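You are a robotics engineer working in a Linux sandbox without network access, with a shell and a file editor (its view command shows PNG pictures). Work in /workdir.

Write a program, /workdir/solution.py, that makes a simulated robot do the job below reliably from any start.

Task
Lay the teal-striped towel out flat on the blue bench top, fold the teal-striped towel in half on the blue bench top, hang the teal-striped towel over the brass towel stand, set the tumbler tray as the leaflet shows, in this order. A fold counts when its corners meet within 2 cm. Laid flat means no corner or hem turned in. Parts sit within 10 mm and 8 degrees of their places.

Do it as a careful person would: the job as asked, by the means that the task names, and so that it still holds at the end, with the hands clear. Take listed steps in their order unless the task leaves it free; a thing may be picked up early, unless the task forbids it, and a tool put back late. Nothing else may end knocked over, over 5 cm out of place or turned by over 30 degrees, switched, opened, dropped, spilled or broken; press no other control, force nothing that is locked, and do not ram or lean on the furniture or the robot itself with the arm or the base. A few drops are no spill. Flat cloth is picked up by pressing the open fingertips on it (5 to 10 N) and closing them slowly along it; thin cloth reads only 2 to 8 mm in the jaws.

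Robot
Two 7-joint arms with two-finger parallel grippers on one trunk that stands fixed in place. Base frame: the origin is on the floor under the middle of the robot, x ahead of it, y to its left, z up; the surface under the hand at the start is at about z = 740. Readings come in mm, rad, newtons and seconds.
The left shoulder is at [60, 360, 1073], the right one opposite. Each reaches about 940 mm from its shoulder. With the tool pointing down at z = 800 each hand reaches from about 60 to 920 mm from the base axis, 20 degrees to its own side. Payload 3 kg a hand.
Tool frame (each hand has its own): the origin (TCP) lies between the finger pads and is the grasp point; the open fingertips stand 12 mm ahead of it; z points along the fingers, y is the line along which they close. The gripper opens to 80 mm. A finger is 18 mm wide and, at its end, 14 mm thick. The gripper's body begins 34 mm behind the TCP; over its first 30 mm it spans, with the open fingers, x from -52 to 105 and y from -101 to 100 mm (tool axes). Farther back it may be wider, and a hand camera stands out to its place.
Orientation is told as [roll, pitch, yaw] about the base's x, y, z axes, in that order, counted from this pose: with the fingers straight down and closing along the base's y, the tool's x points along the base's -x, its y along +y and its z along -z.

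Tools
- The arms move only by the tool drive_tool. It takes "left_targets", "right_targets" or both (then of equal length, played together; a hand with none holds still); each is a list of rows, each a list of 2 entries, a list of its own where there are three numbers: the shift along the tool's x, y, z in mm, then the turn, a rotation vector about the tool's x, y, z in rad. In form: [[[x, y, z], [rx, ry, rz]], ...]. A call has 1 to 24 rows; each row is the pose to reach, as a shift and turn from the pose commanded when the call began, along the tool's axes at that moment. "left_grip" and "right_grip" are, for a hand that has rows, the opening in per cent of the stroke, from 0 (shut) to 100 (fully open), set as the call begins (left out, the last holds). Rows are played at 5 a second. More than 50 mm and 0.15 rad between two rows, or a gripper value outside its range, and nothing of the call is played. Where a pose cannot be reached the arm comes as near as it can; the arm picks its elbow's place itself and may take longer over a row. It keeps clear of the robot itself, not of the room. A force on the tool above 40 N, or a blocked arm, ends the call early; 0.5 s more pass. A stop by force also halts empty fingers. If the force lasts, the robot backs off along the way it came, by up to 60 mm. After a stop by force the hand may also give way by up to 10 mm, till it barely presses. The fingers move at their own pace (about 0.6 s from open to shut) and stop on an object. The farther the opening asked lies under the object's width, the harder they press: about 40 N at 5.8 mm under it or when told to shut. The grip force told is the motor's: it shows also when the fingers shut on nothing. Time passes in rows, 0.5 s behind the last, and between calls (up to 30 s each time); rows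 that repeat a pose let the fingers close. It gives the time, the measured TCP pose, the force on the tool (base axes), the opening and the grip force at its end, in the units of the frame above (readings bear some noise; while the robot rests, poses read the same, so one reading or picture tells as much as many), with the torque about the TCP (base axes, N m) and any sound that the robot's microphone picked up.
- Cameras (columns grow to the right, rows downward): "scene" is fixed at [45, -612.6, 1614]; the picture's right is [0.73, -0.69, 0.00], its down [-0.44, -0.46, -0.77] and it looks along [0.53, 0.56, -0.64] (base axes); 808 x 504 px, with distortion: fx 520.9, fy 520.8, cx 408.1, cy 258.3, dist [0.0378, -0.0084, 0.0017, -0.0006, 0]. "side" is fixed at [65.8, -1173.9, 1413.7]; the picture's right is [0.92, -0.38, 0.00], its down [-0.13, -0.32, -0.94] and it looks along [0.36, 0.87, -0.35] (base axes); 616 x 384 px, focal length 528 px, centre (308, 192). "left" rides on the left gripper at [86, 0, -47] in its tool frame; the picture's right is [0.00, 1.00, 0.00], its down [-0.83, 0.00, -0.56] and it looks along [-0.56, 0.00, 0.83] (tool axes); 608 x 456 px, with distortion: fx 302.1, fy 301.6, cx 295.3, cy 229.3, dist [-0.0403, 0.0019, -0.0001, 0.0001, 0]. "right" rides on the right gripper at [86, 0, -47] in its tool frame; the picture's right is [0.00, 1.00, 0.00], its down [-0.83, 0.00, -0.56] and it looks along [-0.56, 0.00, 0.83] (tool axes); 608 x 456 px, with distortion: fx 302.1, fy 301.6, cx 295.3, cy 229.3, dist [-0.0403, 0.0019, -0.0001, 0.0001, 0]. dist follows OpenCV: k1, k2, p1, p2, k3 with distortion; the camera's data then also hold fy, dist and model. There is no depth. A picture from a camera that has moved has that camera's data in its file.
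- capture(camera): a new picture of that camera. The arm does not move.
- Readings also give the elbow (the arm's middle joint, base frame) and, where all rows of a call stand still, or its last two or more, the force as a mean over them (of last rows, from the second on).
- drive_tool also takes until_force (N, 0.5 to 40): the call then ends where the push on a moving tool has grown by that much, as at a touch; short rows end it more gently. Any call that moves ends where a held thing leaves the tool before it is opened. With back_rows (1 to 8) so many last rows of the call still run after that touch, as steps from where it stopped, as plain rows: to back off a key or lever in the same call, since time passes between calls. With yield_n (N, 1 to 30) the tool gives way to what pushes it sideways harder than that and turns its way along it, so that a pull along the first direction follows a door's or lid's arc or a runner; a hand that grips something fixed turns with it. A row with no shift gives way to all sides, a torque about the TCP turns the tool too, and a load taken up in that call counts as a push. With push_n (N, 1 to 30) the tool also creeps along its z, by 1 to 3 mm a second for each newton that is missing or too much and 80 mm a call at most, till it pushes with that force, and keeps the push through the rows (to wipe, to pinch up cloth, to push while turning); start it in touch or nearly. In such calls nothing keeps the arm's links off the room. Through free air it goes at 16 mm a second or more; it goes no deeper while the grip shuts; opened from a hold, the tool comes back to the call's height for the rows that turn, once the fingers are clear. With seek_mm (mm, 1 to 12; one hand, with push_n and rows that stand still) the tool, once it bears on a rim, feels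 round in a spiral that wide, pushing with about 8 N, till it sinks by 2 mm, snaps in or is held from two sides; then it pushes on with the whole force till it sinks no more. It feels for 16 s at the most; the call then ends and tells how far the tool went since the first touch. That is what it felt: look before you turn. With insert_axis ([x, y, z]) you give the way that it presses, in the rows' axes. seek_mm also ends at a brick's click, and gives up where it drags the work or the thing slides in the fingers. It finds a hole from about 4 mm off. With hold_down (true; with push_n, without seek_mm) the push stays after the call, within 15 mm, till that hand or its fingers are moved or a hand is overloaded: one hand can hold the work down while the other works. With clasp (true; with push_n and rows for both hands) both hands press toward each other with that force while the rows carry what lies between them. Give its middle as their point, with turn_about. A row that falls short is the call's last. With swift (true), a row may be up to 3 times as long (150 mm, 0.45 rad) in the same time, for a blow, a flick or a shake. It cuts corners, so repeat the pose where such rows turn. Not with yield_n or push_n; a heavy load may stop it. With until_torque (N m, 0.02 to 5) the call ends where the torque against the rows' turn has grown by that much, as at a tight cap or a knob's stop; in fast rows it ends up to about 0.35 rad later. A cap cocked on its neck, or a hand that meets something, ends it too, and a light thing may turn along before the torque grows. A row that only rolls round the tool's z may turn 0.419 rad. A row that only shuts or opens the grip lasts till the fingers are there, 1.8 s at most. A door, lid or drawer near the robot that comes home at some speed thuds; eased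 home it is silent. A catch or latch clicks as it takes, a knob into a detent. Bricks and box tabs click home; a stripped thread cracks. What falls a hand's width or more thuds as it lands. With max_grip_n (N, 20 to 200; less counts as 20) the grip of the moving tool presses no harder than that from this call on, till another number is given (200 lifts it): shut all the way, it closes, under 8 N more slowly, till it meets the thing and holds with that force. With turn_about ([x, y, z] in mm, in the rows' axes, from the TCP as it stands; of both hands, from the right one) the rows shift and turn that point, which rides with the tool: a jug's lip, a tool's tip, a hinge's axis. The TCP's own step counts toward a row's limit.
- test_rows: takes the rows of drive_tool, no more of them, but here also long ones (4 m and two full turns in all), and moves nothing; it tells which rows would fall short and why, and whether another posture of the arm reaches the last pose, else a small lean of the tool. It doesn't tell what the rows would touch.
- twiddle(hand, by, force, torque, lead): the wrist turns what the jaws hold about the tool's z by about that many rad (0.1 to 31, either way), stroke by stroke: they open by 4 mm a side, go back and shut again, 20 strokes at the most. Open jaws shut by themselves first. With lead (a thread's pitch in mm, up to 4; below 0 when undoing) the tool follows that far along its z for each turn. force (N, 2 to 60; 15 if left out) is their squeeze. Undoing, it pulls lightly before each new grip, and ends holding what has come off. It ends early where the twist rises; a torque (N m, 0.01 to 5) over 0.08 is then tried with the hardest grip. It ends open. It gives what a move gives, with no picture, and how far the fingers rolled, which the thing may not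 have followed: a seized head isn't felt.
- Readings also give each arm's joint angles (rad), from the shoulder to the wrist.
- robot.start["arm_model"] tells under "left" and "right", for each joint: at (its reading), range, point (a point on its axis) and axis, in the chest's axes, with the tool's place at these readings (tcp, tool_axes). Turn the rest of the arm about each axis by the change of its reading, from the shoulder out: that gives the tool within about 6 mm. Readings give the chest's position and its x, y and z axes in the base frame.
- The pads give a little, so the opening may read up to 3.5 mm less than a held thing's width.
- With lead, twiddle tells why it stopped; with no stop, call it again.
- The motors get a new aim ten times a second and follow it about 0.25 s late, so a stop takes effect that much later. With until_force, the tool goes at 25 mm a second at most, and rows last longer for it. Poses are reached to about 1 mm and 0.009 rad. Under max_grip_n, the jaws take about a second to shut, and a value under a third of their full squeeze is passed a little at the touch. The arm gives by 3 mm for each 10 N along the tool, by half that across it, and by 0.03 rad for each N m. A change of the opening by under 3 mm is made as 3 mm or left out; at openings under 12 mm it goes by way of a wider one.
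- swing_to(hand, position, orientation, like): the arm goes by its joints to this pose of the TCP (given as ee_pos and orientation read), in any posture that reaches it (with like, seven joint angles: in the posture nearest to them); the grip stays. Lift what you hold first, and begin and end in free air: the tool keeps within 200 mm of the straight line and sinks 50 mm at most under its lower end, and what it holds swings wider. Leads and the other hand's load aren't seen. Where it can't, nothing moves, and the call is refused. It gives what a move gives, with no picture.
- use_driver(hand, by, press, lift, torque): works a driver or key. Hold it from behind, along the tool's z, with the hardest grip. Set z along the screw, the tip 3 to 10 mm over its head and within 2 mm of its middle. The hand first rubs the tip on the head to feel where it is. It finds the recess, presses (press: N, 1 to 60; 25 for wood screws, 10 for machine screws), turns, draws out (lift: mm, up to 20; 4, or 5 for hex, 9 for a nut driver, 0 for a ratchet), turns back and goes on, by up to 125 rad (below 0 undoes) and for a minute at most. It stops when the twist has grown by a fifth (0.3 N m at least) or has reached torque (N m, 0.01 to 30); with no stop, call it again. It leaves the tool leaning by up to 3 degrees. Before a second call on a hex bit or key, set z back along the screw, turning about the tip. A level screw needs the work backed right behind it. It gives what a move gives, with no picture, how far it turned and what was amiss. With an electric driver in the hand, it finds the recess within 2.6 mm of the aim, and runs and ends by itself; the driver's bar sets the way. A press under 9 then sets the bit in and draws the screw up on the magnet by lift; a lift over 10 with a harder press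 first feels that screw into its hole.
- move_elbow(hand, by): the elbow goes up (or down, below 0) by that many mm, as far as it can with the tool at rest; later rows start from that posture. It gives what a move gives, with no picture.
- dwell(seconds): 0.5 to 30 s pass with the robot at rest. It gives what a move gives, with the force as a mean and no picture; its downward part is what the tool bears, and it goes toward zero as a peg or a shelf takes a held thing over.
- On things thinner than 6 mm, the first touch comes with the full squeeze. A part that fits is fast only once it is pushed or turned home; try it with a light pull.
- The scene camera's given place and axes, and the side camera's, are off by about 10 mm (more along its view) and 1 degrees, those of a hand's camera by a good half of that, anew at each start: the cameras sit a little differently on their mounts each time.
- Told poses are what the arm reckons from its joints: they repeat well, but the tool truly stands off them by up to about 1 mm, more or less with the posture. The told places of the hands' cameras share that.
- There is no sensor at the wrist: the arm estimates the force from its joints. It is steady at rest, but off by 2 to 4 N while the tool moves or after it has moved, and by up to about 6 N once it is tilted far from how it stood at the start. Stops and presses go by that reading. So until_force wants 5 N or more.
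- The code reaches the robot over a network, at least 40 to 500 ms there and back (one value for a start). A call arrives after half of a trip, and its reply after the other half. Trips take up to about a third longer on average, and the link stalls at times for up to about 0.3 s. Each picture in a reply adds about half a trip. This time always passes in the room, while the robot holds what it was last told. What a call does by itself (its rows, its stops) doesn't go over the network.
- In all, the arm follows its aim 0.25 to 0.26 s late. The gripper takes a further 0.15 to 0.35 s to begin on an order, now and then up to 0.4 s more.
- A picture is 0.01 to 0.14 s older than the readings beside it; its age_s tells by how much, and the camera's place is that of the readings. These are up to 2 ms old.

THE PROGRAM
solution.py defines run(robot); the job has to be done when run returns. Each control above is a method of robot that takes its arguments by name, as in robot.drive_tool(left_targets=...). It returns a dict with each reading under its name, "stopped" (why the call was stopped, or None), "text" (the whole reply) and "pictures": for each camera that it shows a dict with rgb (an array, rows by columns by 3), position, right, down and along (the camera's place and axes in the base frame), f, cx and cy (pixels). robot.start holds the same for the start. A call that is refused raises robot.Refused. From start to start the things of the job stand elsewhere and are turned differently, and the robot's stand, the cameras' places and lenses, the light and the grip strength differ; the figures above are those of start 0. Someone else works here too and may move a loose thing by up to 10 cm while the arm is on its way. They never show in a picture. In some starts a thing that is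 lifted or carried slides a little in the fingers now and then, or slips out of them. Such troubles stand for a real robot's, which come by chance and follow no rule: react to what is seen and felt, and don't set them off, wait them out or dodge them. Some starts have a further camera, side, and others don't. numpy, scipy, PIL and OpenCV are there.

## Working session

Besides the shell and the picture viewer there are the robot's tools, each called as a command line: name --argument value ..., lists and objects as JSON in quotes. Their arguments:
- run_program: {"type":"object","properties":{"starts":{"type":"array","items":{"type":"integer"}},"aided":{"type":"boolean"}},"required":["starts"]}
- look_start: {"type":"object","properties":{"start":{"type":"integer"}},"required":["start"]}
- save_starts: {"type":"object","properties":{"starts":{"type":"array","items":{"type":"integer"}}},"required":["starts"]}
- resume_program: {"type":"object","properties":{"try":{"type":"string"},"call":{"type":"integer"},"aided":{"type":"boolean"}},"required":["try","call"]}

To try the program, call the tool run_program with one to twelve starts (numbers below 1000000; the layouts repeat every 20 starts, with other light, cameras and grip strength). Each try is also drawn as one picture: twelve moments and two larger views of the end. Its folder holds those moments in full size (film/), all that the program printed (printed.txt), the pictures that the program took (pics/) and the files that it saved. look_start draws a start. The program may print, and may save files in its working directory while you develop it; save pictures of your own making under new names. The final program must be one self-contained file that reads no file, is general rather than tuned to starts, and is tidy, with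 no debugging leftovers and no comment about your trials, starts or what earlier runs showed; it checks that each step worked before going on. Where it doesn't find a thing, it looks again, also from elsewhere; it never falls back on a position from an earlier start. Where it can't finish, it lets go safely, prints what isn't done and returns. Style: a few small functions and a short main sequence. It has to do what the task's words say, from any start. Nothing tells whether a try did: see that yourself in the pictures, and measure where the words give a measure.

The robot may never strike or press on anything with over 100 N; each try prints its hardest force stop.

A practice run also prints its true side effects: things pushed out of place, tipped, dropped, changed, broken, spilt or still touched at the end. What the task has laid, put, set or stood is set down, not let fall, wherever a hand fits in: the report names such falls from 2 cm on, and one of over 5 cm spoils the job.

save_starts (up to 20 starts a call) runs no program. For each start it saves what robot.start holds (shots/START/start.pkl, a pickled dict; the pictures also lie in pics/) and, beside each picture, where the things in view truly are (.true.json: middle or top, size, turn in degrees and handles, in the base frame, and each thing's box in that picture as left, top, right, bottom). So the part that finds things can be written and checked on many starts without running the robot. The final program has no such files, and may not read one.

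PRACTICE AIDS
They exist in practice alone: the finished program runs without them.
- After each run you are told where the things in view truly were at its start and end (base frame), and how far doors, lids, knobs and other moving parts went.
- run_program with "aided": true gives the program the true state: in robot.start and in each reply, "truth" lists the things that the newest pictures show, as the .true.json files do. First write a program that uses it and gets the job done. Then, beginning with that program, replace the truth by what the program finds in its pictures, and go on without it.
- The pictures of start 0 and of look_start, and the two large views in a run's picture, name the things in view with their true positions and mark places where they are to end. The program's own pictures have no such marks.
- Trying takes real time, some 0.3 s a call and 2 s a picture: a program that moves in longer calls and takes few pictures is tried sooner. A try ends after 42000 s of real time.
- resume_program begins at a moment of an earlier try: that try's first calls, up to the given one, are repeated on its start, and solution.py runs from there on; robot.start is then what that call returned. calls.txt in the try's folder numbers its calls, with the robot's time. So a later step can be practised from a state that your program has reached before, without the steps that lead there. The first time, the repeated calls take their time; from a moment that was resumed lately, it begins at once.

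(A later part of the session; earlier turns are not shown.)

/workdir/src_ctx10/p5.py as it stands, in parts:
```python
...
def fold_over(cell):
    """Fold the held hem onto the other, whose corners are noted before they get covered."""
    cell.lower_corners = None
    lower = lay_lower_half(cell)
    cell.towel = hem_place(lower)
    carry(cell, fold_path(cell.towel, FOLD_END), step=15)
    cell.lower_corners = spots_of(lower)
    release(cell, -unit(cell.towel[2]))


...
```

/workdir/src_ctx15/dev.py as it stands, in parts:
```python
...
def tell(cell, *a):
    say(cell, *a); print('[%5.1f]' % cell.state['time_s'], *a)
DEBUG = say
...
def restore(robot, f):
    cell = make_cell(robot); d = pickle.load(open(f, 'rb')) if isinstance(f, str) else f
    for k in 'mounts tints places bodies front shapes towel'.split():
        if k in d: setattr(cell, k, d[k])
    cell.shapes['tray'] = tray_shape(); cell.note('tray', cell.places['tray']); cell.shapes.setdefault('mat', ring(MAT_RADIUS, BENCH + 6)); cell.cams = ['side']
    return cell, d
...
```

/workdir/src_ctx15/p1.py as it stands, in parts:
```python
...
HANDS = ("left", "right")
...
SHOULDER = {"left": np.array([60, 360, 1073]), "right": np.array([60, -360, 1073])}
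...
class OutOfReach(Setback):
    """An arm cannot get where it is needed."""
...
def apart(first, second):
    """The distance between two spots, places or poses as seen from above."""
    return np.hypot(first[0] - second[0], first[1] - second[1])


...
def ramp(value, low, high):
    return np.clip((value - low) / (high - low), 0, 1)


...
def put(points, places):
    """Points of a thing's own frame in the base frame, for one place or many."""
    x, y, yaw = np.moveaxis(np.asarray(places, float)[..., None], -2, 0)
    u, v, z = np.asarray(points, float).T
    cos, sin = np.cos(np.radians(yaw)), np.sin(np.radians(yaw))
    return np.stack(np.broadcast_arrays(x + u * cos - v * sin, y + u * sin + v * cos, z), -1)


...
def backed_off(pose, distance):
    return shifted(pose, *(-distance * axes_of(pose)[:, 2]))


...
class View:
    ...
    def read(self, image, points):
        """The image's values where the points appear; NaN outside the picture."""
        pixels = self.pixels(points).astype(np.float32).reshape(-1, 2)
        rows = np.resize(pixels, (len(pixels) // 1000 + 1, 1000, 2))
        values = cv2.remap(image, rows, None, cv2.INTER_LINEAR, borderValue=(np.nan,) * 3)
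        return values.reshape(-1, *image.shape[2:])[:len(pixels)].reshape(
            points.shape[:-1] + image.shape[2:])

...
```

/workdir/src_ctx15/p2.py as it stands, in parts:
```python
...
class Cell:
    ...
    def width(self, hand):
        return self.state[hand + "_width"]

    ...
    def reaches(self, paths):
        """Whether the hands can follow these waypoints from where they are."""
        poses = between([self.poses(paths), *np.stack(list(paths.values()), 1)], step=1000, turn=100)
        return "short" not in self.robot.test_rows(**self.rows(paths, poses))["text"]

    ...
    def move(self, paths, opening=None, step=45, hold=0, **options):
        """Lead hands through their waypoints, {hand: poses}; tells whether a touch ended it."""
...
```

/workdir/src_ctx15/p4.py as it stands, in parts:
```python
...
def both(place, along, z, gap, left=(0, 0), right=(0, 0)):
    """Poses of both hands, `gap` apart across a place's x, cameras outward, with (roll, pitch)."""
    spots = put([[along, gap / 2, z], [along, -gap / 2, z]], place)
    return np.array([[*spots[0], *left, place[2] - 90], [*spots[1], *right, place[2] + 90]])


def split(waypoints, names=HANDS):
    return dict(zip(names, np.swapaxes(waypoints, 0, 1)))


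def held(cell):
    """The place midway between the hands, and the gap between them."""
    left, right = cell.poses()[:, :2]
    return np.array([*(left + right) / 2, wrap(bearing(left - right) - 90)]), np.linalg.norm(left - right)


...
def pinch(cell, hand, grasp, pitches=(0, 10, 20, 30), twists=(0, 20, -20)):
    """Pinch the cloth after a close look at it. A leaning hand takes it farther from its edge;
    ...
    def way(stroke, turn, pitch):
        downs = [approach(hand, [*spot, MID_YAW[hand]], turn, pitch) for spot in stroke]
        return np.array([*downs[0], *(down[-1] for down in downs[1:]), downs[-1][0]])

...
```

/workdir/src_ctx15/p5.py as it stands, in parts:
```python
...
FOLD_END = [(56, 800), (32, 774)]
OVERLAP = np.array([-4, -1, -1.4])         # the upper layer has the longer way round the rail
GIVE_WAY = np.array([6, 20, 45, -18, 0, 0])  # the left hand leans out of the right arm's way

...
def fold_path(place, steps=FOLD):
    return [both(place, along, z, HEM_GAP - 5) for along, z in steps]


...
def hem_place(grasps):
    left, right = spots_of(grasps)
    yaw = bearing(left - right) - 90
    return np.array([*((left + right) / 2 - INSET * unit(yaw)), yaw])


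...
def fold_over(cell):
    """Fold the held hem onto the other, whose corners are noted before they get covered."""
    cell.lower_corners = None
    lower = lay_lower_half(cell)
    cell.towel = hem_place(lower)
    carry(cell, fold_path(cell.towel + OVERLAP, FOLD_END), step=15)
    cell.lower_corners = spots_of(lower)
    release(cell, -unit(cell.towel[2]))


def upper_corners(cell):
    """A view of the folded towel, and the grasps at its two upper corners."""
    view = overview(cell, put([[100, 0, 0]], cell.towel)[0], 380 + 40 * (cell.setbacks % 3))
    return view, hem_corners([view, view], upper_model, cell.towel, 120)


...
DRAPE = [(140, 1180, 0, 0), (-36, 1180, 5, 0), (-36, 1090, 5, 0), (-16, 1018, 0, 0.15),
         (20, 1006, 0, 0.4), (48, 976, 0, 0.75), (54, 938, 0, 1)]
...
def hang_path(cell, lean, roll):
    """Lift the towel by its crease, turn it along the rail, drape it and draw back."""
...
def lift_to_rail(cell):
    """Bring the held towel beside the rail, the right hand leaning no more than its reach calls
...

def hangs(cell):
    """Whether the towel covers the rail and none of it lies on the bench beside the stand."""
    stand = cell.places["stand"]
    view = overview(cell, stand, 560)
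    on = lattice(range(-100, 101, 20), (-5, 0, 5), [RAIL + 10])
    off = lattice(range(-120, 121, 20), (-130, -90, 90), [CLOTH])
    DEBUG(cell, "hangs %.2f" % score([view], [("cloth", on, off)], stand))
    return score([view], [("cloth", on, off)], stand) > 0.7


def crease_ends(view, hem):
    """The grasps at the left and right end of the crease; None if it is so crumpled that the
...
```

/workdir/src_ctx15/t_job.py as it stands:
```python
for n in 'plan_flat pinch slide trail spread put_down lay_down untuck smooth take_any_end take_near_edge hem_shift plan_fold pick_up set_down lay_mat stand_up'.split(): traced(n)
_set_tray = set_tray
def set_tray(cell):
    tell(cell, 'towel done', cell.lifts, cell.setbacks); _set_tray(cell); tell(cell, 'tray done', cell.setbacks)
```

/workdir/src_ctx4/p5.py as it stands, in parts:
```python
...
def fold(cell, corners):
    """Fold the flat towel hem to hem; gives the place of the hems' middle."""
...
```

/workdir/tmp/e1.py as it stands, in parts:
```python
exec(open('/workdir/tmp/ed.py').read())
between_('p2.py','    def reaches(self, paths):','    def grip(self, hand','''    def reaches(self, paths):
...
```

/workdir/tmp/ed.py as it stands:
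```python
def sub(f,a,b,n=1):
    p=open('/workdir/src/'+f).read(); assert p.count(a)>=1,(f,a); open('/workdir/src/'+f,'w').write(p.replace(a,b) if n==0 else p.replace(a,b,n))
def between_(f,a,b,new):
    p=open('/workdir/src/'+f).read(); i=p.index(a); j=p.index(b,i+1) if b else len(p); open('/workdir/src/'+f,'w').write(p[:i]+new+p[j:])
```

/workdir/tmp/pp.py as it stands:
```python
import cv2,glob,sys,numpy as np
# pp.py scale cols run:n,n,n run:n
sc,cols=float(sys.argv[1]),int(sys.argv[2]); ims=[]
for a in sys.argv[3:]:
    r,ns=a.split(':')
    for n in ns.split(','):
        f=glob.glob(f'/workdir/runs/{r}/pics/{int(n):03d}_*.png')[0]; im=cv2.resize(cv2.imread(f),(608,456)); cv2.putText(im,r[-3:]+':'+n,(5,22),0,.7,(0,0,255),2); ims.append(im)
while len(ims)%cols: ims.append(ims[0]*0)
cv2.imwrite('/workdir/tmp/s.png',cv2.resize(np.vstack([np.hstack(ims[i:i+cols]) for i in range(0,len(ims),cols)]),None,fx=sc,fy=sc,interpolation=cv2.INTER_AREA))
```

```bash
cd /workdir && ls runs/116_start1303/pics | grep png | tr '\n' ' '; ls runs/116_start1303/film
```

```text
146_side.png 151_left.png 152_left.png 156_left.png 161_left.png 165_right.png 170_left.png 175_left.png 177_left.png 180_left.png 189_left.png 190_left.png 00_0s.png
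01_19s.png
02_38s.png
03_54s.png
04_72s.png
05_89s.png
06_109s.png
07_130s.png
08_153s.png
09_176s.png
10_212s.png
11_241s.png
```

View /workdir/runs/116_start1303/film.png

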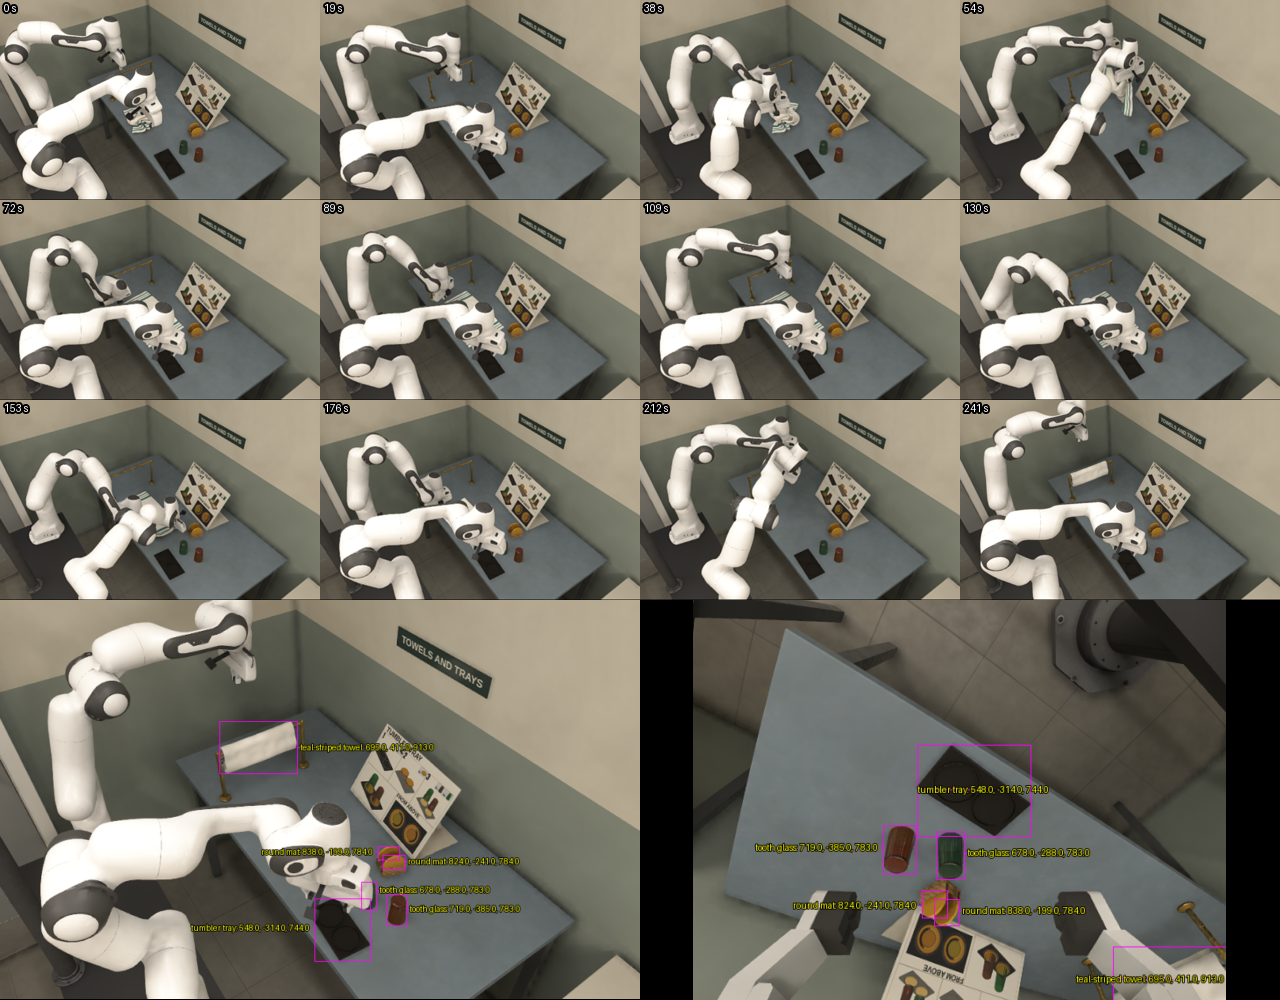

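```bash
cd /workdir && python3 tmp/pp.py 1 2 116_start1303:152,165,170,175
```

```text
(no output)
```

View /workdir/tmp/s.png

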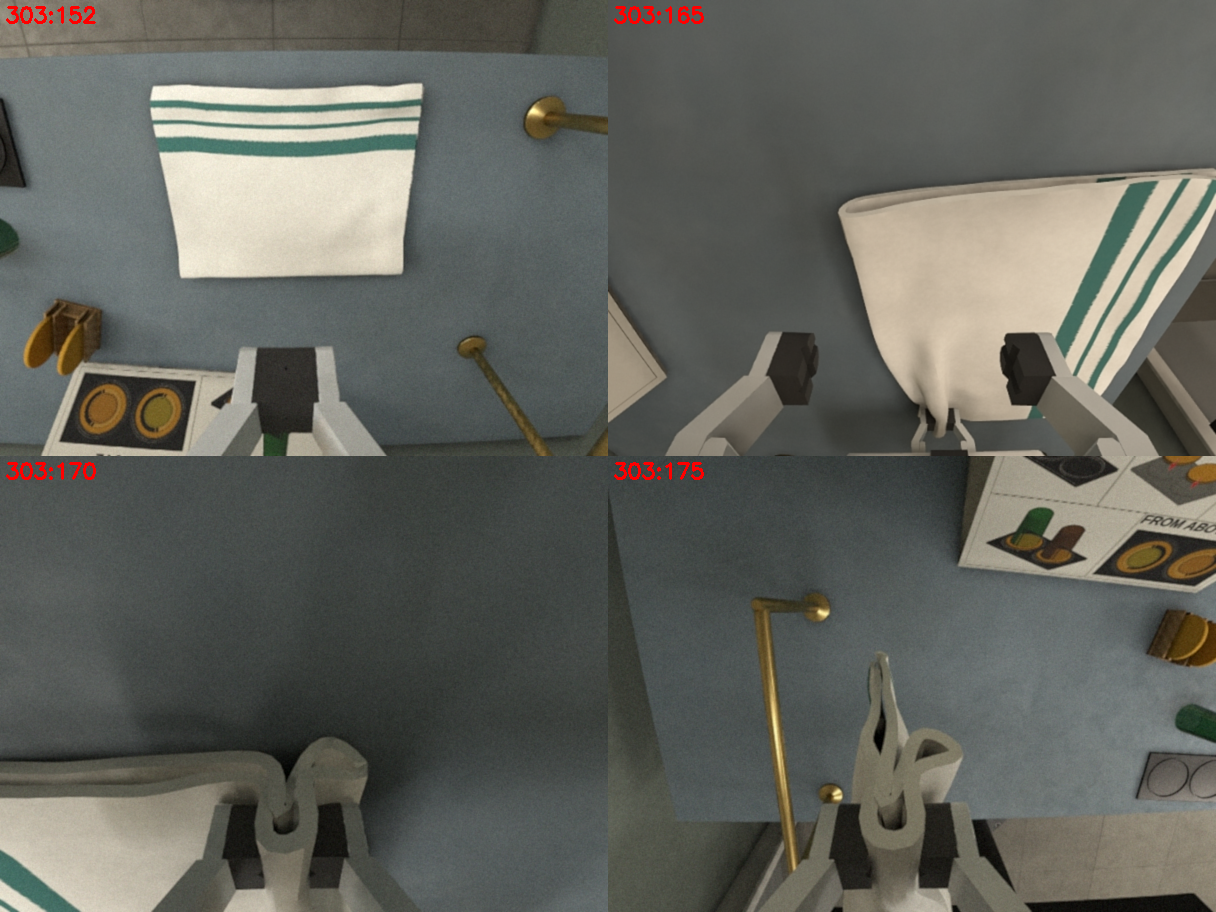

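```bash
cd /workdir && cat > src/t.py <<'E'
def gaps(cell, tag):
    rep = cell.robot.capture(camera='right')
    for cam in ('left', 'scene'):
        if any('own_corners' in t for t in rep.get('truth') or []): break
        rep = cell.robot.capture(camera=cam)
    for t in rep.get('truth') or []:
        if 'own_corners' in t:
            c = np.array(t['own_corners']); tell(cell, tag, c[0], 'd03', c[0] - c[3], c[1], 'd12', c[1] - c[2], 'w', cell.width('left'), cell.width('right'))
_carry = carry
def carry(cell, waypoints, **k):
    if len(waypoints) != 4 or not STAGES: return _carry(cell, waypoints, **k)
    for i, w in enumerate(waypoints):
        _carry(cell, [w], **k); gaps(cell, 'stage %d' % i)
def run(robot):
    cell, d = restore(robot, '/workdir/runs/%s/fold.pkl' % RUN)
    view, upper = upper_corners(cell)
    cell.towel = hem_place(upper)
    ends = crease_ends(view, cell.towel)
    for hand, grasp in zip(HANDS, ends):
        pinch(cell, hand, grasp._replace(**GRASP))
    gaps(cell, 'pinched')
    over, *drape, back = lift_to_rail(cell)
    if not STAGES: gaps(cell, 'lifted')
    carry(cell, [over], step=20, least=5, hold=4)
    carry(cell, drape, step=20); gaps(cell, 'draped')
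    cell.move(split(drape[-1:]), 40, hold=4)
    cell.pinching.clear()
    cell.move(split([back]), step=15)
    gaps(cell, 'end')
RUN, GRASP, STAGES = '113_start1303', dict(drag=26), 1
E
./make.sh src/dev.py src/t.py
```

```text
1905 solution.py
```

resume_program --try "113_start1303" --call 120 --aided true

```text
start 1303: the program ran to its end; ended at 232 s after 35 calls; force stops 0; side effects: none; picture: runs/117_start1303/film.png
truly, at the start (base frame, mm): teal-striped towel middle [614.0, 87.0, 760.0], its own corners [[484.0, 23.0, 743.0], [598.0, 62.0, 743.0], [721.0, 75.0, 762.0], [536.0, 245.0, 744.0]], 33% lying open; blue bench top top [815.0, 20.0, 740.0], turned -90.0 degrees; tumbler tray middle [548.0, -314.0, 744.0], turned 85.0 degrees; round mat middle [838.0, -199.0, 784.0], turned -18.0 degrees; tooth glass middle [678.0, -288.0, 783.0], turned -87.0 degrees; round mat middle [824.0, -241.0, 784.0], turned -18.0 degrees; tooth glass middle [719.0, -385.0, 783.0], turned -122.0 degrees
truly, at the end (base frame, mm): teal-striped towel middle [698.0, 411.0, 913.0], its own corners [[838.0, 431.0, 861.0], [550.0, 429.0, 874.0], [555.0, 426.0, 850.0], [846.0, 432.0, 851.0]], 13% lying open; blue bench top top [815.0, 20.0, 740.0], turned -90.0 degrees; tumbler tray middle [548.0, -314.0, 744.0], turned 85.0 degrees; round mat middle [838.0, -199.0, 784.0], turned -18.0 degrees; tooth glass middle [678.0, -288.0, 783.0], turned -87.0 degrees; round mat middle [824.0, -241.0, 784.0], turned -18.0 degrees; tooth glass middle [719.0, -385.0, 783.0], turned -122.0 degrees
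[208.5] pinched [501. 257. 748.] d03 [-3. -4.  5.] [502. -33. 745.] d12 [-10.   5.   1.] w 12.5 13.5
[211.4] stage 0 [628. 265. 766.] d03 [-5. -2.  2.] [639. -29. 764.] d12 [-5. -1.  5.] w 12.2 13.0
[214.3] stage 1 [717. 296. 920.] d03 [-5. -2.  4.] [577.  37. 927.] d12 [-4. -3. 11.] w 12.5 12.7
[217.3] stage 2 [791. 301. 992.] d03 [-7. -2.  4.] [ 535.  155. 1008.] d12 [-7. -1. 20.] w 13.0 12.2
[220.9] stage 3 [ 842.  291. 1023.] d03 [-7.  3.  5.] [ 548.  303. 1037.] d12 [-7.  1. 25.] w 13.0 11.7
[228.8] draped [842. 433. 875.] d03 [-5. -2. 14.] [548. 425. 886.] d12 [-5.  5. 27.] w 13.0 11.7
[232.3] end [838. 430. 861.] d03 [-8. -1. 10.] [550. 428. 874.] d12 [-5.  3. 24.] w 40.0 39.8
```

```bash
cd /workdir && ls runs/117_start1303/pics | grep png | tr '\n' ' '; N=$(ls runs/117_start1303/pics | grep right.png | cut -d_ -f1 | sed -n 2,7p | paste -sd,); python3 tmp/pp.py 0.8 3 117_start1303:$N
```

```text
147_side.png 152_left.png 155_left.png 163_right.png 169_right.png 172_right.png 174_right.png 177_right.png 179_right.png 183_right.png 186_right.png 
```

View /workdir/tmp/s.png

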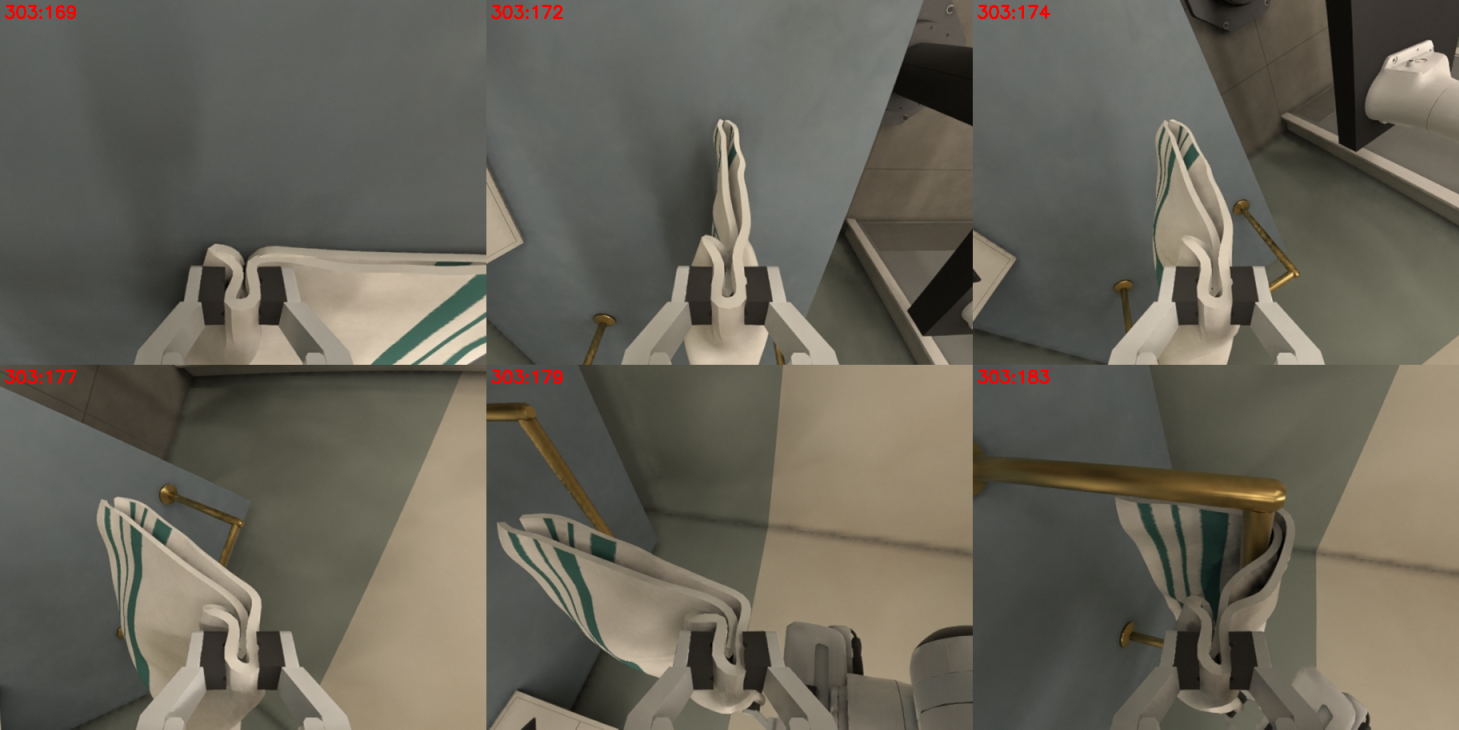

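```bash
cd /workdir && sed -i "s/^RUN, GRASP, STAGES.*/RUN, GRASP, STAGES = '113_start1303', dict(drag=42), 0/" src/t.py && ./make.sh src/dev.py src/t.py
```

```text
1905 solution.py
```

resume_program --try "113_start1303" --call 120 --aided true

```text
start 1303: the program ran to its end; ended at 230 s after 33 calls; force stops 0; side effects: none; picture: runs/118_start1303/film.png
truly, at the start (base frame, mm): teal-striped towel middle [614.0, 87.0, 760.0], its own corners [[484.0, 23.0, 743.0], [598.0, 62.0, 743.0], [721.0, 75.0, 762.0], [536.0, 245.0, 744.0]], 33% lying open; blue bench top top [815.0, 20.0, 740.0], turned -90.0 degrees; tumbler tray middle [548.0, -314.0, 744.0], turned 85.0 degrees; round mat middle [838.0, -199.0, 784.0], turned -18.0 degrees; tooth glass middle [678.0, -288.0, 783.0], turned -87.0 degrees; round mat middle [824.0, -241.0, 784.0], turned -18.0 degrees; tooth glass middle [719.0, -385.0, 783.0], turned -122.0 degrees
truly, at the end (base frame, mm): teal-striped towel middle [697.0, 411.0, 913.0], its own corners [[840.0, 431.0, 865.0], [549.0, 428.0, 872.0], [555.0, 425.0, 849.0], [846.0, 431.0, 854.0]], 13% lying open; blue bench top top [815.0, 20.0, 740.0], turned -90.0 degrees; tumbler tray middle [548.0, -314.0, 744.0], turned 85.0 degrees; round mat middle [838.0, -199.0, 784.0], turned -18.0 degrees; tooth glass middle [678.0, -288.0, 783.0], turned -87.0 degrees; round mat middle [824.0, -241.0, 784.0], turned -18.0 degrees; tooth glass middle [719.0, -385.0, 783.0], turned -122.0 degrees
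[209.1] pinched [488. 254. 748.] d03 [-3. -5.  5.] [503. -35. 744.] d12 [-10.   4.   0.] w 10.4 13.5
[218.1] lifted [ 839.  261. 1027.] d03 [-9.  4.  6.] [ 546.  272. 1038.] d12 [-7. 17. 24.] w 9.4 11.7
[226.5] draped [841. 430. 874.] d03 [-4.  0. 12.] [547. 425. 884.] d12 [-5.  3. 25.] w 9.1 11.7
[229.9] end [840. 431. 865.] d03 [-6.  1. 11.] [549. 427. 872.] d12 [-6.  3. 23.] w 40.3 39.5
```

```bash
cd /workdir && sed -i "s/^RUN, GRASP, STAGES.*/RUN, GRASP, STAGES = '113_start1303', dict(drag=33, opening=80), 0; CREASE_INSET = 48/" src/t.py && ./make.sh src/dev.py src/t.py; grep -n -A14 "^def both" solution.py
```

```text
1905 solution.py
779:def both(place, along, z, gap, left=(0, 0), right=(0, 0)):
780-    """Poses of both hands, `gap` apart across a place's x, cameras outward, with (roll, pitch)."""
781-    spots = put([[along, gap / 2, z], [along, -gap / 2, z]], place)
782-    return np.array([[*spots[0], *left, place[2] - 90], [*spots[1], *right, place[2] + 90]])
783-
784-
785-def split(waypoints, names=HANDS):
786-    return dict(zip(names, np.swapaxes(waypoints, 0, 1)))
787-
788-
789-def held(cell):
790-    """The place midway between the hands, and the gap between them."""
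791-    left, right = cell.poses()[:, :2]
792-    return np.array([*(left + right) / 2, wrap(bearing(left - right) - 90)]), np.linalg.norm(left - right)
793-
```

resume_program --try "113_start1303" --call 120 --aided true

```text
start 1303: the program ran to its end; ended at 232 s after 33 calls; force stops 0; side effects: none; picture: runs/119_start1303/film.png
truly, at the start (base frame, mm): teal-striped towel middle [614.0, 87.0, 760.0], its own corners [[484.0, 23.0, 743.0], [598.0, 62.0, 743.0], [721.0, 75.0, 762.0], [536.0, 245.0, 744.0]], 33% lying open; blue bench top top [815.0, 20.0, 740.0], turned -90.0 degrees; tumbler tray middle [548.0, -314.0, 744.0], turned 85.0 degrees; round mat middle [838.0, -199.0, 784.0], turned -18.0 degrees; tooth glass middle [678.0, -288.0, 783.0], turned -87.0 degrees; round mat middle [824.0, -241.0, 784.0], turned -18.0 degrees; tooth glass middle [719.0, -385.0, 783.0], turned -122.0 degrees
truly, at the end (base frame, mm): teal-striped towel middle [693.0, 406.0, 910.0], its own corners [[836.0, 434.0, 891.0], [544.0, 433.0, 910.0], [543.0, 428.0, 884.0], [834.0, 435.0, 876.0]], 14% lying open; blue bench top top [815.0, 20.0, 740.0], turned -90.0 degrees; tumbler tray middle [548.0, -314.0, 744.0], turned 85.0 degrees; round mat middle [838.0, -199.0, 784.0], turned -18.0 degrees; tooth glass middle [678.0, -288.0, 783.0], turned -87.0 degrees; round mat middle [824.0, -241.0, 784.0], turned -18.0 degrees; tooth glass middle [719.0, -385.0, 783.0], turned -122.0 degrees
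[210.5] pinched [500. 259. 749.] d03 [ 0. -1.  6.] [508. -36. 747.] d12 [-9.  3.  3.] w 12.0 9.6
[220.2] lifted [ 837.  257. 1039.] d03 [ 1.  2. 12.] [ 550.  309. 1059.] d12 [ 2.  0. 19.] w 9.9 8.6
[228.4] draped [841. 431. 891.] d03 [ 3. -2. 15.] [546. 431. 903.] d12 [ 1.  6. 23.] w 9.9 8.6
[231.8] end [836. 433. 891.] d03 [ 2. -2. 15.] [544. 433. 910.] d12 [ 1.  5. 26.] w 39.8 40.6
```

```bash
cd /workdir && sed -i "s/^RUN, GRASP, STAGES.*/RUN, GRASP, STAGES = '113_start1303', dict(), 0/" src/t.py && cat >> src/t.py <<'E'
def drape_path(cell, gap, lean, rolls):
    stand = cell.places["stand"]
    far = ramp(stand[0], 560, 710)
    waypoints = []
    for aside, z, turn, share in DRAPE:
        place = put([[-15 * far, -aside, stand[2] - 90 + turn]], stand)[0]
        roll = max(rolls[1] + (rolls[0] - rolls[1]) * ramp(z, 1018, 1180), 32 * share)
        poses = both(place, 0, z, gap, (-lean * share, far * (20 - 10 * share)), (roll, 0))
        poses[1, 5] -= 20 * far
        waypoints.append(np.array([backed_off(pose, 20) for pose in poses]))
    return waypoints
def lift_to_rail(cell):
    for low in (30, 38, 45, 52, 60, 68, 75):
        for lean in (32, 42, 24):
            path = hang_path(cell, lean, (75, low))
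            if cell.reaches(split(path)):
                tell(cell, 'low', low, lean)
                carry(cell, path[:4], least=5, hold=3)
                return path[4:]
E
./make.sh src/dev.py src/t.py
```

```text
1924 solution.py
```

resume_program --try "113_start1303" --call 120 --aided true

```text
start 1303: the program ran to its end; ended at 229 s after 36 calls; force stops 0; side effects: none; picture: runs/120_start1303/film.png
truly, at the start (base frame, mm): teal-striped towel middle [614.0, 87.0, 760.0], its own corners [[484.0, 23.0, 743.0], [598.0, 62.0, 743.0], [721.0, 75.0, 762.0], [536.0, 245.0, 744.0]], 33% lying open; blue bench top top [815.0, 20.0, 740.0], turned -90.0 degrees; tumbler tray middle [548.0, -314.0, 744.0], turned 85.0 degrees; round mat middle [838.0, -199.0, 784.0], turned -18.0 degrees; tooth glass middle [678.0, -288.0, 783.0], turned -87.0 degrees; round mat middle [824.0, -241.0, 784.0], turned -18.0 degrees; tooth glass middle [719.0, -385.0, 783.0], turned -122.0 degrees
truly, at the end (base frame, mm): teal-striped towel middle [699.0, 411.0, 913.0], its own corners [[840.0, 431.0, 861.0], [552.0, 426.0, 868.0], [557.0, 423.0, 844.0], [849.0, 432.0, 852.0]], 14% lying open; blue bench top top [815.0, 20.0, 740.0], turned -90.0 degrees; tumbler tray middle [548.0, -314.0, 744.0], turned 85.0 degrees; round mat middle [838.0, -199.0, 784.0], turned -18.0 degrees; tooth glass middle [678.0, -288.0, 783.0], turned -87.0 degrees; round mat middle [824.0, -241.0, 784.0], turned -18.0 degrees; tooth glass middle [719.0, -385.0, 783.0], turned -122.0 degrees
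[207.2] pinched [501. 257. 748.] d03 [-3. -4.  5.] [506. -34. 745.] d12 [-10.   4.   1.] w 9.9 13.0
[207.2] low 45 32
[217.0] lifted [ 843.  276. 1025.] d03 [-8.  4.  5.] [ 550.  303. 1036.] d12 [-7.  1. 23.] w 9.1 11.7
[224.9] draped [844. 432. 874.] d03 [-4.  0. 12.] [551. 420. 883.] d12 [-3.  4. 26.] w 8.8 12.0
[228.5] end [840. 426. 860.] d03 [-8.  1.  9.] [552. 424. 868.] d12 [-5.  4. 24.] w 39.8 39.8
```

```bash
cd /workdir && sed -i "s/if len(waypoints) != 4 or not STAGES/if len(waypoints) != 5/" src/t.py && ./make.sh src/dev.py src/t.py
```

```text
1924 solution.py
```

resume_program --try "113_start1303" --call 120 --aided true

```text
start 1303: the program ran to its end; ended at 232 s after 45 calls; force stops 0; side effects: none; picture: runs/121_start1303/film.png
truly, at the start (base frame, mm): teal-striped towel middle [614.0, 87.0, 760.0], its own corners [[484.0, 23.0, 743.0], [598.0, 62.0, 743.0], [721.0, 75.0, 762.0], [536.0, 245.0, 744.0]], 33% lying open; blue bench top top [815.0, 20.0, 740.0], turned -90.0 degrees; tumbler tray middle [548.0, -314.0, 744.0], turned 85.0 degrees; round mat middle [838.0, -199.0, 784.0], turned -18.0 degrees; tooth glass middle [678.0, -288.0, 783.0], turned -87.0 degrees; round mat middle [824.0, -241.0, 784.0], turned -18.0 degrees; tooth glass middle [719.0, -385.0, 783.0], turned -122.0 degrees
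truly, at the end (base frame, mm): teal-striped towel middle [698.0, 412.0, 913.0], its own corners [[843.0, 436.0, 861.0], [551.0, 433.0, 871.0], [552.0, 430.0, 851.0], [842.0, 433.0, 851.0]], 14% lying open; blue bench top top [815.0, 20.0, 740.0], turned -90.0 degrees; tumbler tray middle [548.0, -314.0, 744.0], turned 85.0 degrees; round mat middle [838.0, -199.0, 784.0], turned -18.0 degrees; tooth glass middle [678.0, -288.0, 783.0], turned -87.0 degrees; round mat middle [824.0, -241.0, 784.0], turned -18.0 degrees; tooth glass middle [719.0, -385.0, 783.0], turned -122.0 degrees
[207.2] pinched [501. 257. 747.] d03 [-4. -4.  4.] [507. -34. 746.] d12 [-11.   4.   2.] w 10.4 13.0
[207.2] low 45 32
[216.8] lifted [ 842.  287. 1025.] d03 [-1.  4.  5.] [ 550.  314. 1045.] d12 [ 0.  4. 20.] w 9.1 11.4
[222.0] stage 0 [842. 476. 935.] d03 [-1.  5.  5.] [548. 474. 950.] d12 [ 0.  3. 19.] w 9.1 11.4
[223.7] stage 1 [846. 440. 863.] d03 [1. 4. 5.] [553. 463. 874.] d12 [ 3.  9. 18.] w 9.1 11.2
[225.1] stage 2 [846. 421. 857.] d03 [0. 4. 7.] [552. 415. 865.] d12 [ 2.  6. 17.] w 9.1 11.2
[226.7] stage 3 [845. 428. 861.] d03 [1. 3. 8.] [551. 423. 870.] d12 [ 1.  5. 19.] w 9.1 11.2
[228.3] stage 4 [846. 433. 873.] d03 [ 2.  1. 11.] [552. 424. 878.] d12 [ 1.  5. 21.] w 9.1 11.2
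[228.3] draped [846. 433. 873.] d03 [ 2.  1. 10.] [552. 421. 878.] d12 [ 1.  6. 20.] w 9.1 11.2
[231.9] end [843. 427. 860.] d03 [2. 3. 9.] [551. 426. 871.] d12 [-1.  6. 20.] w 40.0 40.3
```

```bash
cd /workdir && sed -i "s/if len(waypoints) != 5/if len(waypoints) != 4/; s/for hand, grasp in zip(HANDS, ends):/for hand, grasp in list(zip(HANDS, ends))[::-1]:/" src/t.py && ./make.sh src/dev.py src/t.py
```

```text
1924 solution.py
```

resume_program --try "113_start1303" --call 120 --aided true

```text
start 1303: the program crashed; ended at 212 s after 41 calls; force stops 0; side effects: service towel is still touched; picture: runs/122_start1303/film.png
truly, at the start (base frame, mm): teal-striped towel middle [614.0, 87.0, 760.0], its own corners [[484.0, 23.0, 743.0], [598.0, 62.0, 743.0], [721.0, 75.0, 762.0], [536.0, 245.0, 744.0]], 33% lying open; blue bench top top [815.0, 20.0, 740.0], turned -90.0 degrees; tumbler tray middle [548.0, -314.0, 744.0], turned 85.0 degrees; round mat middle [838.0, -199.0, 784.0], turned -18.0 degrees; tooth glass middle [678.0, -288.0, 783.0], turned -87.0 degrees; round mat middle [824.0, -241.0, 784.0], turned -18.0 degrees; tooth glass middle [719.0, -385.0, 783.0], turned -122.0 degrees
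truly, at the end (base frame, mm): teal-striped towel middle [610.0, 112.0, 747.0], its own corners [[502.0, 257.0, 748.0], [500.0, -33.0, 745.0], [510.0, -38.0, 744.0], [505.0, 261.0, 743.0]], 43% lying open; blue bench top top [815.0, 20.0, 740.0], turned -90.0 degrees; tumbler tray middle [548.0, -314.0, 744.0], turned 85.0 degrees; round mat middle [838.0, -199.0, 784.0], turned -18.0 degrees; tooth glass middle [678.0, -288.0, 783.0], turned -87.0 degrees; round mat middle [824.0, -241.0, 784.0], turned -18.0 degrees; tooth glass middle [719.0, -385.0, 783.0], turned -122.0 degrees; coaster rack middle [833.0, -220.0, 757.0], turned -108.0 degrees; tray leaflet middle [1027.0, -46.0, 873.0], turned -96.0 degrees
[209.0] pinched [502. 257. 748.] d03 [-3. -4.  5.] [500. -33. 745.] d12 [-10.   5.   1.] w 13.5 12.7
Traceback (most recent call last):
  File "solution.py", line 1897, in run
    over, *drape, back = lift_to_rail(cell)
    ^^^^^^^^^^^^^^^^^^
TypeError: cannot unpack non-iterable NoneType object
```

```bash
cd /workdir && cat >> src/t.py <<'E'
def run(robot):
    cell, d = restore(robot, '/workdir/runs/%s/fold.pkl' % RUN)
    view, upper = upper_corners(cell)
    cell.towel = hem_place(upper)
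    ends = crease_ends(view, cell.towel)
    for hand, grasp in list(zip(HANDS, ends))[::ORDER]:
        pinch(cell, hand, grasp._replace(**GRASP))
    gaps(cell, 'pinched')
    start, gap = held(cell)
    def at(l, r, g=4, yaw=0):
        poses = both(start, -30, 1020, gap - g, (0, l), (0, r)); poses[1, 5] += yaw
        carry(cell, [np.array([backed_off(p, 20) for p in poses])], hold=5); gaps(cell, 'l %d r %d g %d yaw %d' % (l, r, g, yaw))
    at(0, 0); at(0, 32); at(0, 60); at(0, 0); at(32, 0); at(60, 0); at(0, 0); at(60, 60); at(0, 0); at(-32, -32); at(0, 0)
ORDER = -1
E
./make.sh src/dev.py src/t.py
```

```text
1938 solution.py
```

resume_program --try "113_start1303" --call 120 --aided true

```text
start 1303: the program crashed; ended at 218 s after 28 calls; force stops 0; side effects: service towel is still touched; picture: runs/123_start1303/film.png
truly, at the start (base frame, mm): teal-striped towel middle [614.0, 87.0, 760.0], its own corners [[484.0, 23.0, 743.0], [598.0, 62.0, 743.0], [721.0, 75.0, 762.0], [536.0, 245.0, 744.0]], 33% lying open; blue bench top top [815.0, 20.0, 740.0], turned -90.0 degrees; tumbler tray middle [548.0, -314.0, 744.0], turned 85.0 degrees; round mat middle [838.0, -199.0, 784.0], turned -18.0 degrees; tooth glass middle [678.0, -288.0, 783.0], turned -87.0 degrees; round mat middle [824.0, -241.0, 784.0], turned -18.0 degrees; tooth glass middle [719.0, -385.0, 783.0], turned -122.0 degrees
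truly, at the end (base frame, mm): teal-striped towel middle [636.0, 109.0, 958.0], its own corners [[626.0, 259.0, 859.0], [637.0, -36.0, 859.0], [642.0, -41.0, 855.0], [630.0, 251.0, 855.0]], 9% lying open; blue bench top top [815.0, 20.0, 740.0], turned -90.0 degrees; tumbler tray middle [548.0, -314.0, 744.0], turned 85.0 degrees; round mat middle [838.0, -199.0, 784.0], turned -18.0 degrees; tooth glass middle [678.0, -288.0, 783.0], turned -87.0 degrees; round mat middle [824.0, -241.0, 784.0], turned -18.0 degrees; tooth glass middle [719.0, -385.0, 783.0], turned -122.0 degrees; coaster rack middle [833.0, -220.0, 757.0], turned -108.0 degrees; tray leaflet middle [1027.0, -46.0, 873.0], turned -96.0 degrees
[211.2] pinched [503. 258. 747.] d03 [-4. -3.  4.] [500. -34. 745.] d12 [-11.   4.   1.] w 11.2 12.2
[215.0] l 0 r 0 g 4 yaw 0 [626. 255. 855.] d03 [-5.  3.  4.] [639. -40. 864.] d12 [-5. -1. 11.] w 9.1 12.2
[216.4] l 0 r 32 g 4 yaw 0 [628. 258. 858.] d03 [-4.  7.  4.] [638. -37. 860.] d12 [-5.  5.  5.] w 9.1 12.2
Traceback (most recent call last):
  File "solution.py", line 1937, in run
    at(0, 0); at(0, 32); at(0, 60); at(0, 0); at(32, 0); at(60, 0); at(0, 0); at(60, 60); at(0, 0); at(-32, -32); at(0, 0)
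                         ~~^^^^^^^
  File "solution.py", line 1936, in at
    carry(cell, [np.array([backed_off(p, 20) for p in poses])], hold=5); gaps(cell, 'l %d r %d g %d yaw %d' % (l, r, g, yaw))
    ~~~~~^^^^^^^^^^^^^^^^^^^^^^^^^^^^^^^^^^^^^^^^^^^^^^^^^^^^^^^^^^^^^^
  File "solution.py", line 1886, in carry
    if len(waypoints) != 4: return _carry(cell, waypoints, **k)
                                   ~~~~~~^^^^^^^^^^^^^^^^^^^^^^
  File "solution.py", line 802, in carry
    touched = cell.move(split(waypoints), step=step, **options)
  File "solution.py", line 576, in move
    raise OutOfReach("an arm did not reach its pose")
<run_path>.OutOfReach: an arm did not reach its pose
```

```bash
cd /workdir && for r in runs/114_* runs/115_*; do echo $r $(grep dwell $r/calls.txt | cut -d' ' -f1,2 | tr '\n' ';'); done; ls runs/115_start1419/pics | grep png | tr '\n' ' '
```

```text
runs/114_start1400 191 281.1;
runs/114_start1401 249 341.6;
runs/114_start1402
runs/114_start1403 186 355.4;
runs/114_start1404
runs/114_start1405 212 305.5;
runs/114_start1406 232 389.1;
runs/114_start1407
runs/114_start1408
runs/114_start1409
runs/114_start1410 109 173.4;234 367.7;
runs/114_start1411
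runs/115_start1412 255 347.0;
runs/115_start1413
runs/115_start1414
runs/115_start1415 208 370.9;
runs/115_start1416
runs/115_start1417 38 56.5;314 495.4;
runs/115_start1418
runs/115_start1419 186 322.9;
runs/115_start1421 78 137.6;
runs/115_start1425
runs/115_start1429 218 311.9;
runs/115_start1431
000_left.png 000_right.png 000_scene.png 000_side.png 001_left.png 002_right.png 004_left.png 005_right.png 008_left.png 009_right.png 011_left.png 012_right.png 018_left.png 023_left.png 034_right.png 037_right.png 058_left.png 064_left.png 079_left.png 082_left.png 092_right.png 104_left.png 105_right.png 115_left.png 120_left.png 123_left.png 132_right.png 153_left.png 159_right.png 162_right.png 179_right.png 182_right.png 185_right.png 188_right.png 205_right.png 208_right.png 211_right.png 214_right.png 224_right.png 227_right.png 231_right.png 234_right.png 248_right.png 251_right.png 254_right.png 258_right.png 261_right.png 264_right.png 278_right.png 281_right.png 284_right.png 287_right.png 290_right.png 294_right.png 297_right.png 300_right.png 303_right.png 309_left.png 
```

View /workdir/runs/115_start1419/film.png

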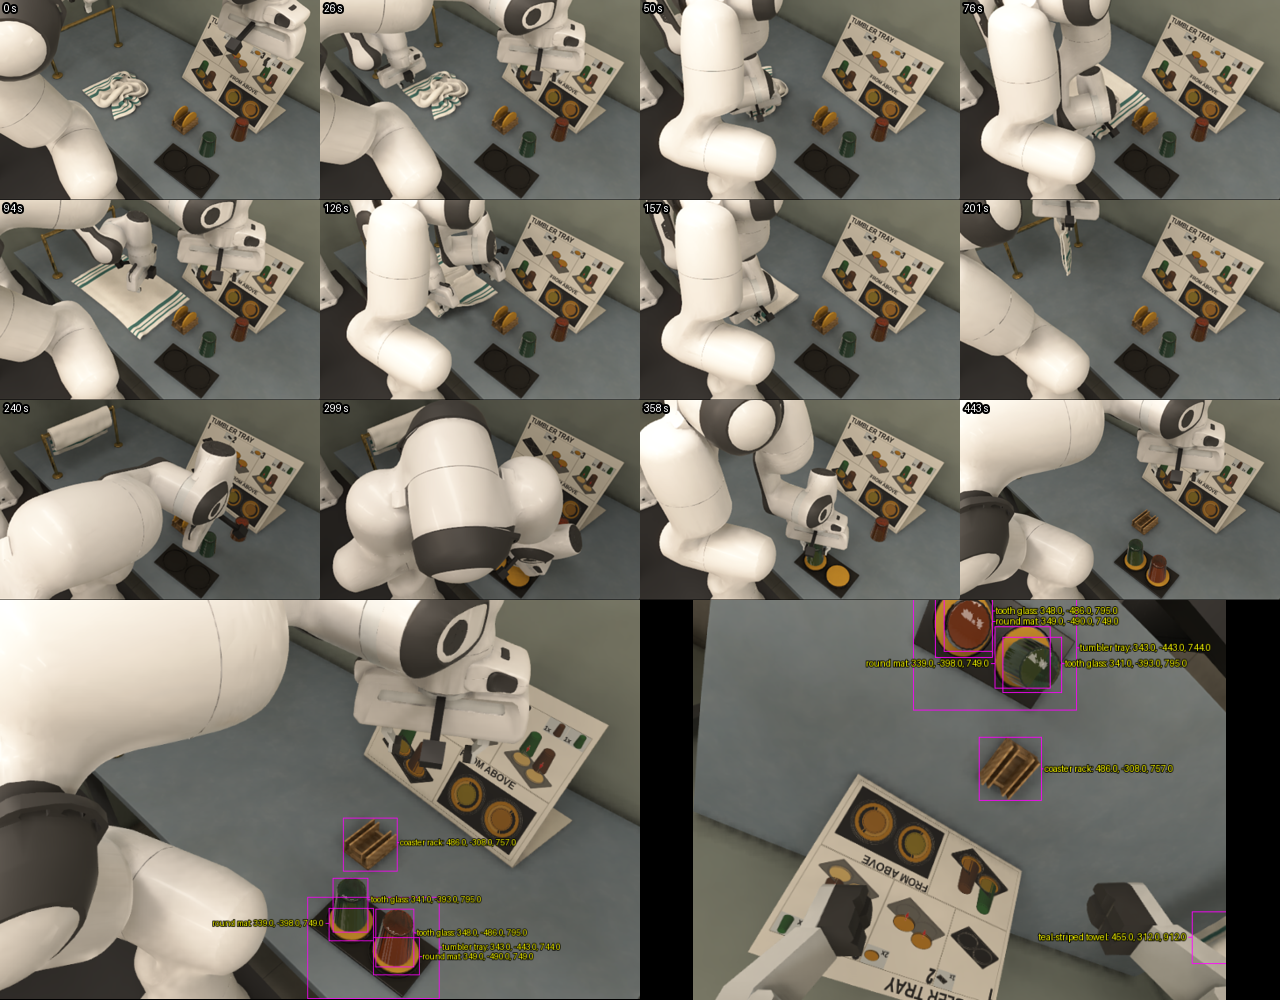

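```bash
cd /workdir && python3 - <<'E'
exec(open('/workdir/tmp/ed.py').read())
sub('p5.py',"OVERLAP = np.array([-4, -1, -1.4])         # the upper layer has the longer way round the rail\n","")
sub('p5.py',"fold_path(cell.towel + OVERLAP, FOLD_END)","fold_path(cell.towel, FOLD_END)")
between_('p5.py','def drape_path(','def hangs(','''def drape_path(cell, gap, lean, roll, relief):
    """Poses in which the cloth leaves both hands' fingertips along one line. The right hand rolls
    for reach, less so as it comes down. At a far stand both also lean away from the robot."""
    stand = cell.places["stand"]
    far = ramp(stand[0], 560, 710)
    waypoints = []
    for aside, z, turn, share in DRAPE:
        place = put([[-15 * far, -aside, stand[2] - 90 + turn]], stand)[0]
        right = max(roll - relief * ramp(z, 1180, 1018), lean * share)
        poses = both(place, 0, z, gap, (-lean * share, far * (20 - 10 * share)), (right, 0))
        poses[1, 5] -= 20 * far
        waypoints.append(np.array([backed_off(pose, 20) for pose in poses]))
    return waypoints


def hang_path(cell, *leans):
    """Lift the towel by its crease, turn it along the rail, drape it and draw back."""
    start, gap = held(cell)
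    drape = drape_path(cell, gap - 4, *leans)
    lift = both(start, -30, 950, gap - 2)
    end = np.array([*drape[0][:, :2].mean(0), -90])
    turn = [both(start + (end - start) * [1, moved, turned], -20, z, gap - 4, *drape[0][:, 3:5] * turned)
            for moved, turned, z in ((0.2, 0.3, 1100), (0.5, 0.65, 1170))]
    return [lift] + turn + drape + [np.array([backed_off(pose, 70) for pose in drape[-1]])]


def lift_to_rail(cell):
    """Bring the held towel beside the rail; gives the rest of the way. The right hand rolls no
    more than its reach calls for, since that shifts the layers against each other."""
    rolls = (32, 45, 60, 75) if apart(cell.places["stand"], SHOULDER["right"]) < 985 else (75,)
    first = 0
    for roll, relief, lean in itertools.product(rolls, (30, 15, 0), (32, 42, 24)):
        path = hang_path(cell, lean, roll, relief)
        if cell.reaches(split(path[first:])):
            DEBUG(cell, "leans", roll, relief, lean)
            with suppress(OutOfReach):
                carry(cell, path[first:4], least=5, hold=3)
                return path[4:]
            first = 3
    raise OutOfReach("there is no room to hang the towel")


''')
E
grep -n -B2 -A3 "^def hangs" src/p5.py; ./make.sh src/dev.py src/t_job.py
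```

```text
198-
199-
200:def hangs(cell):
201-    """Whether the towel covers the rail and none of it lies on the bench beside the stand."""
202-    stand = cell.places["stand"]
203-    view = overview(cell, stand, 560)
1881 solution.py
```

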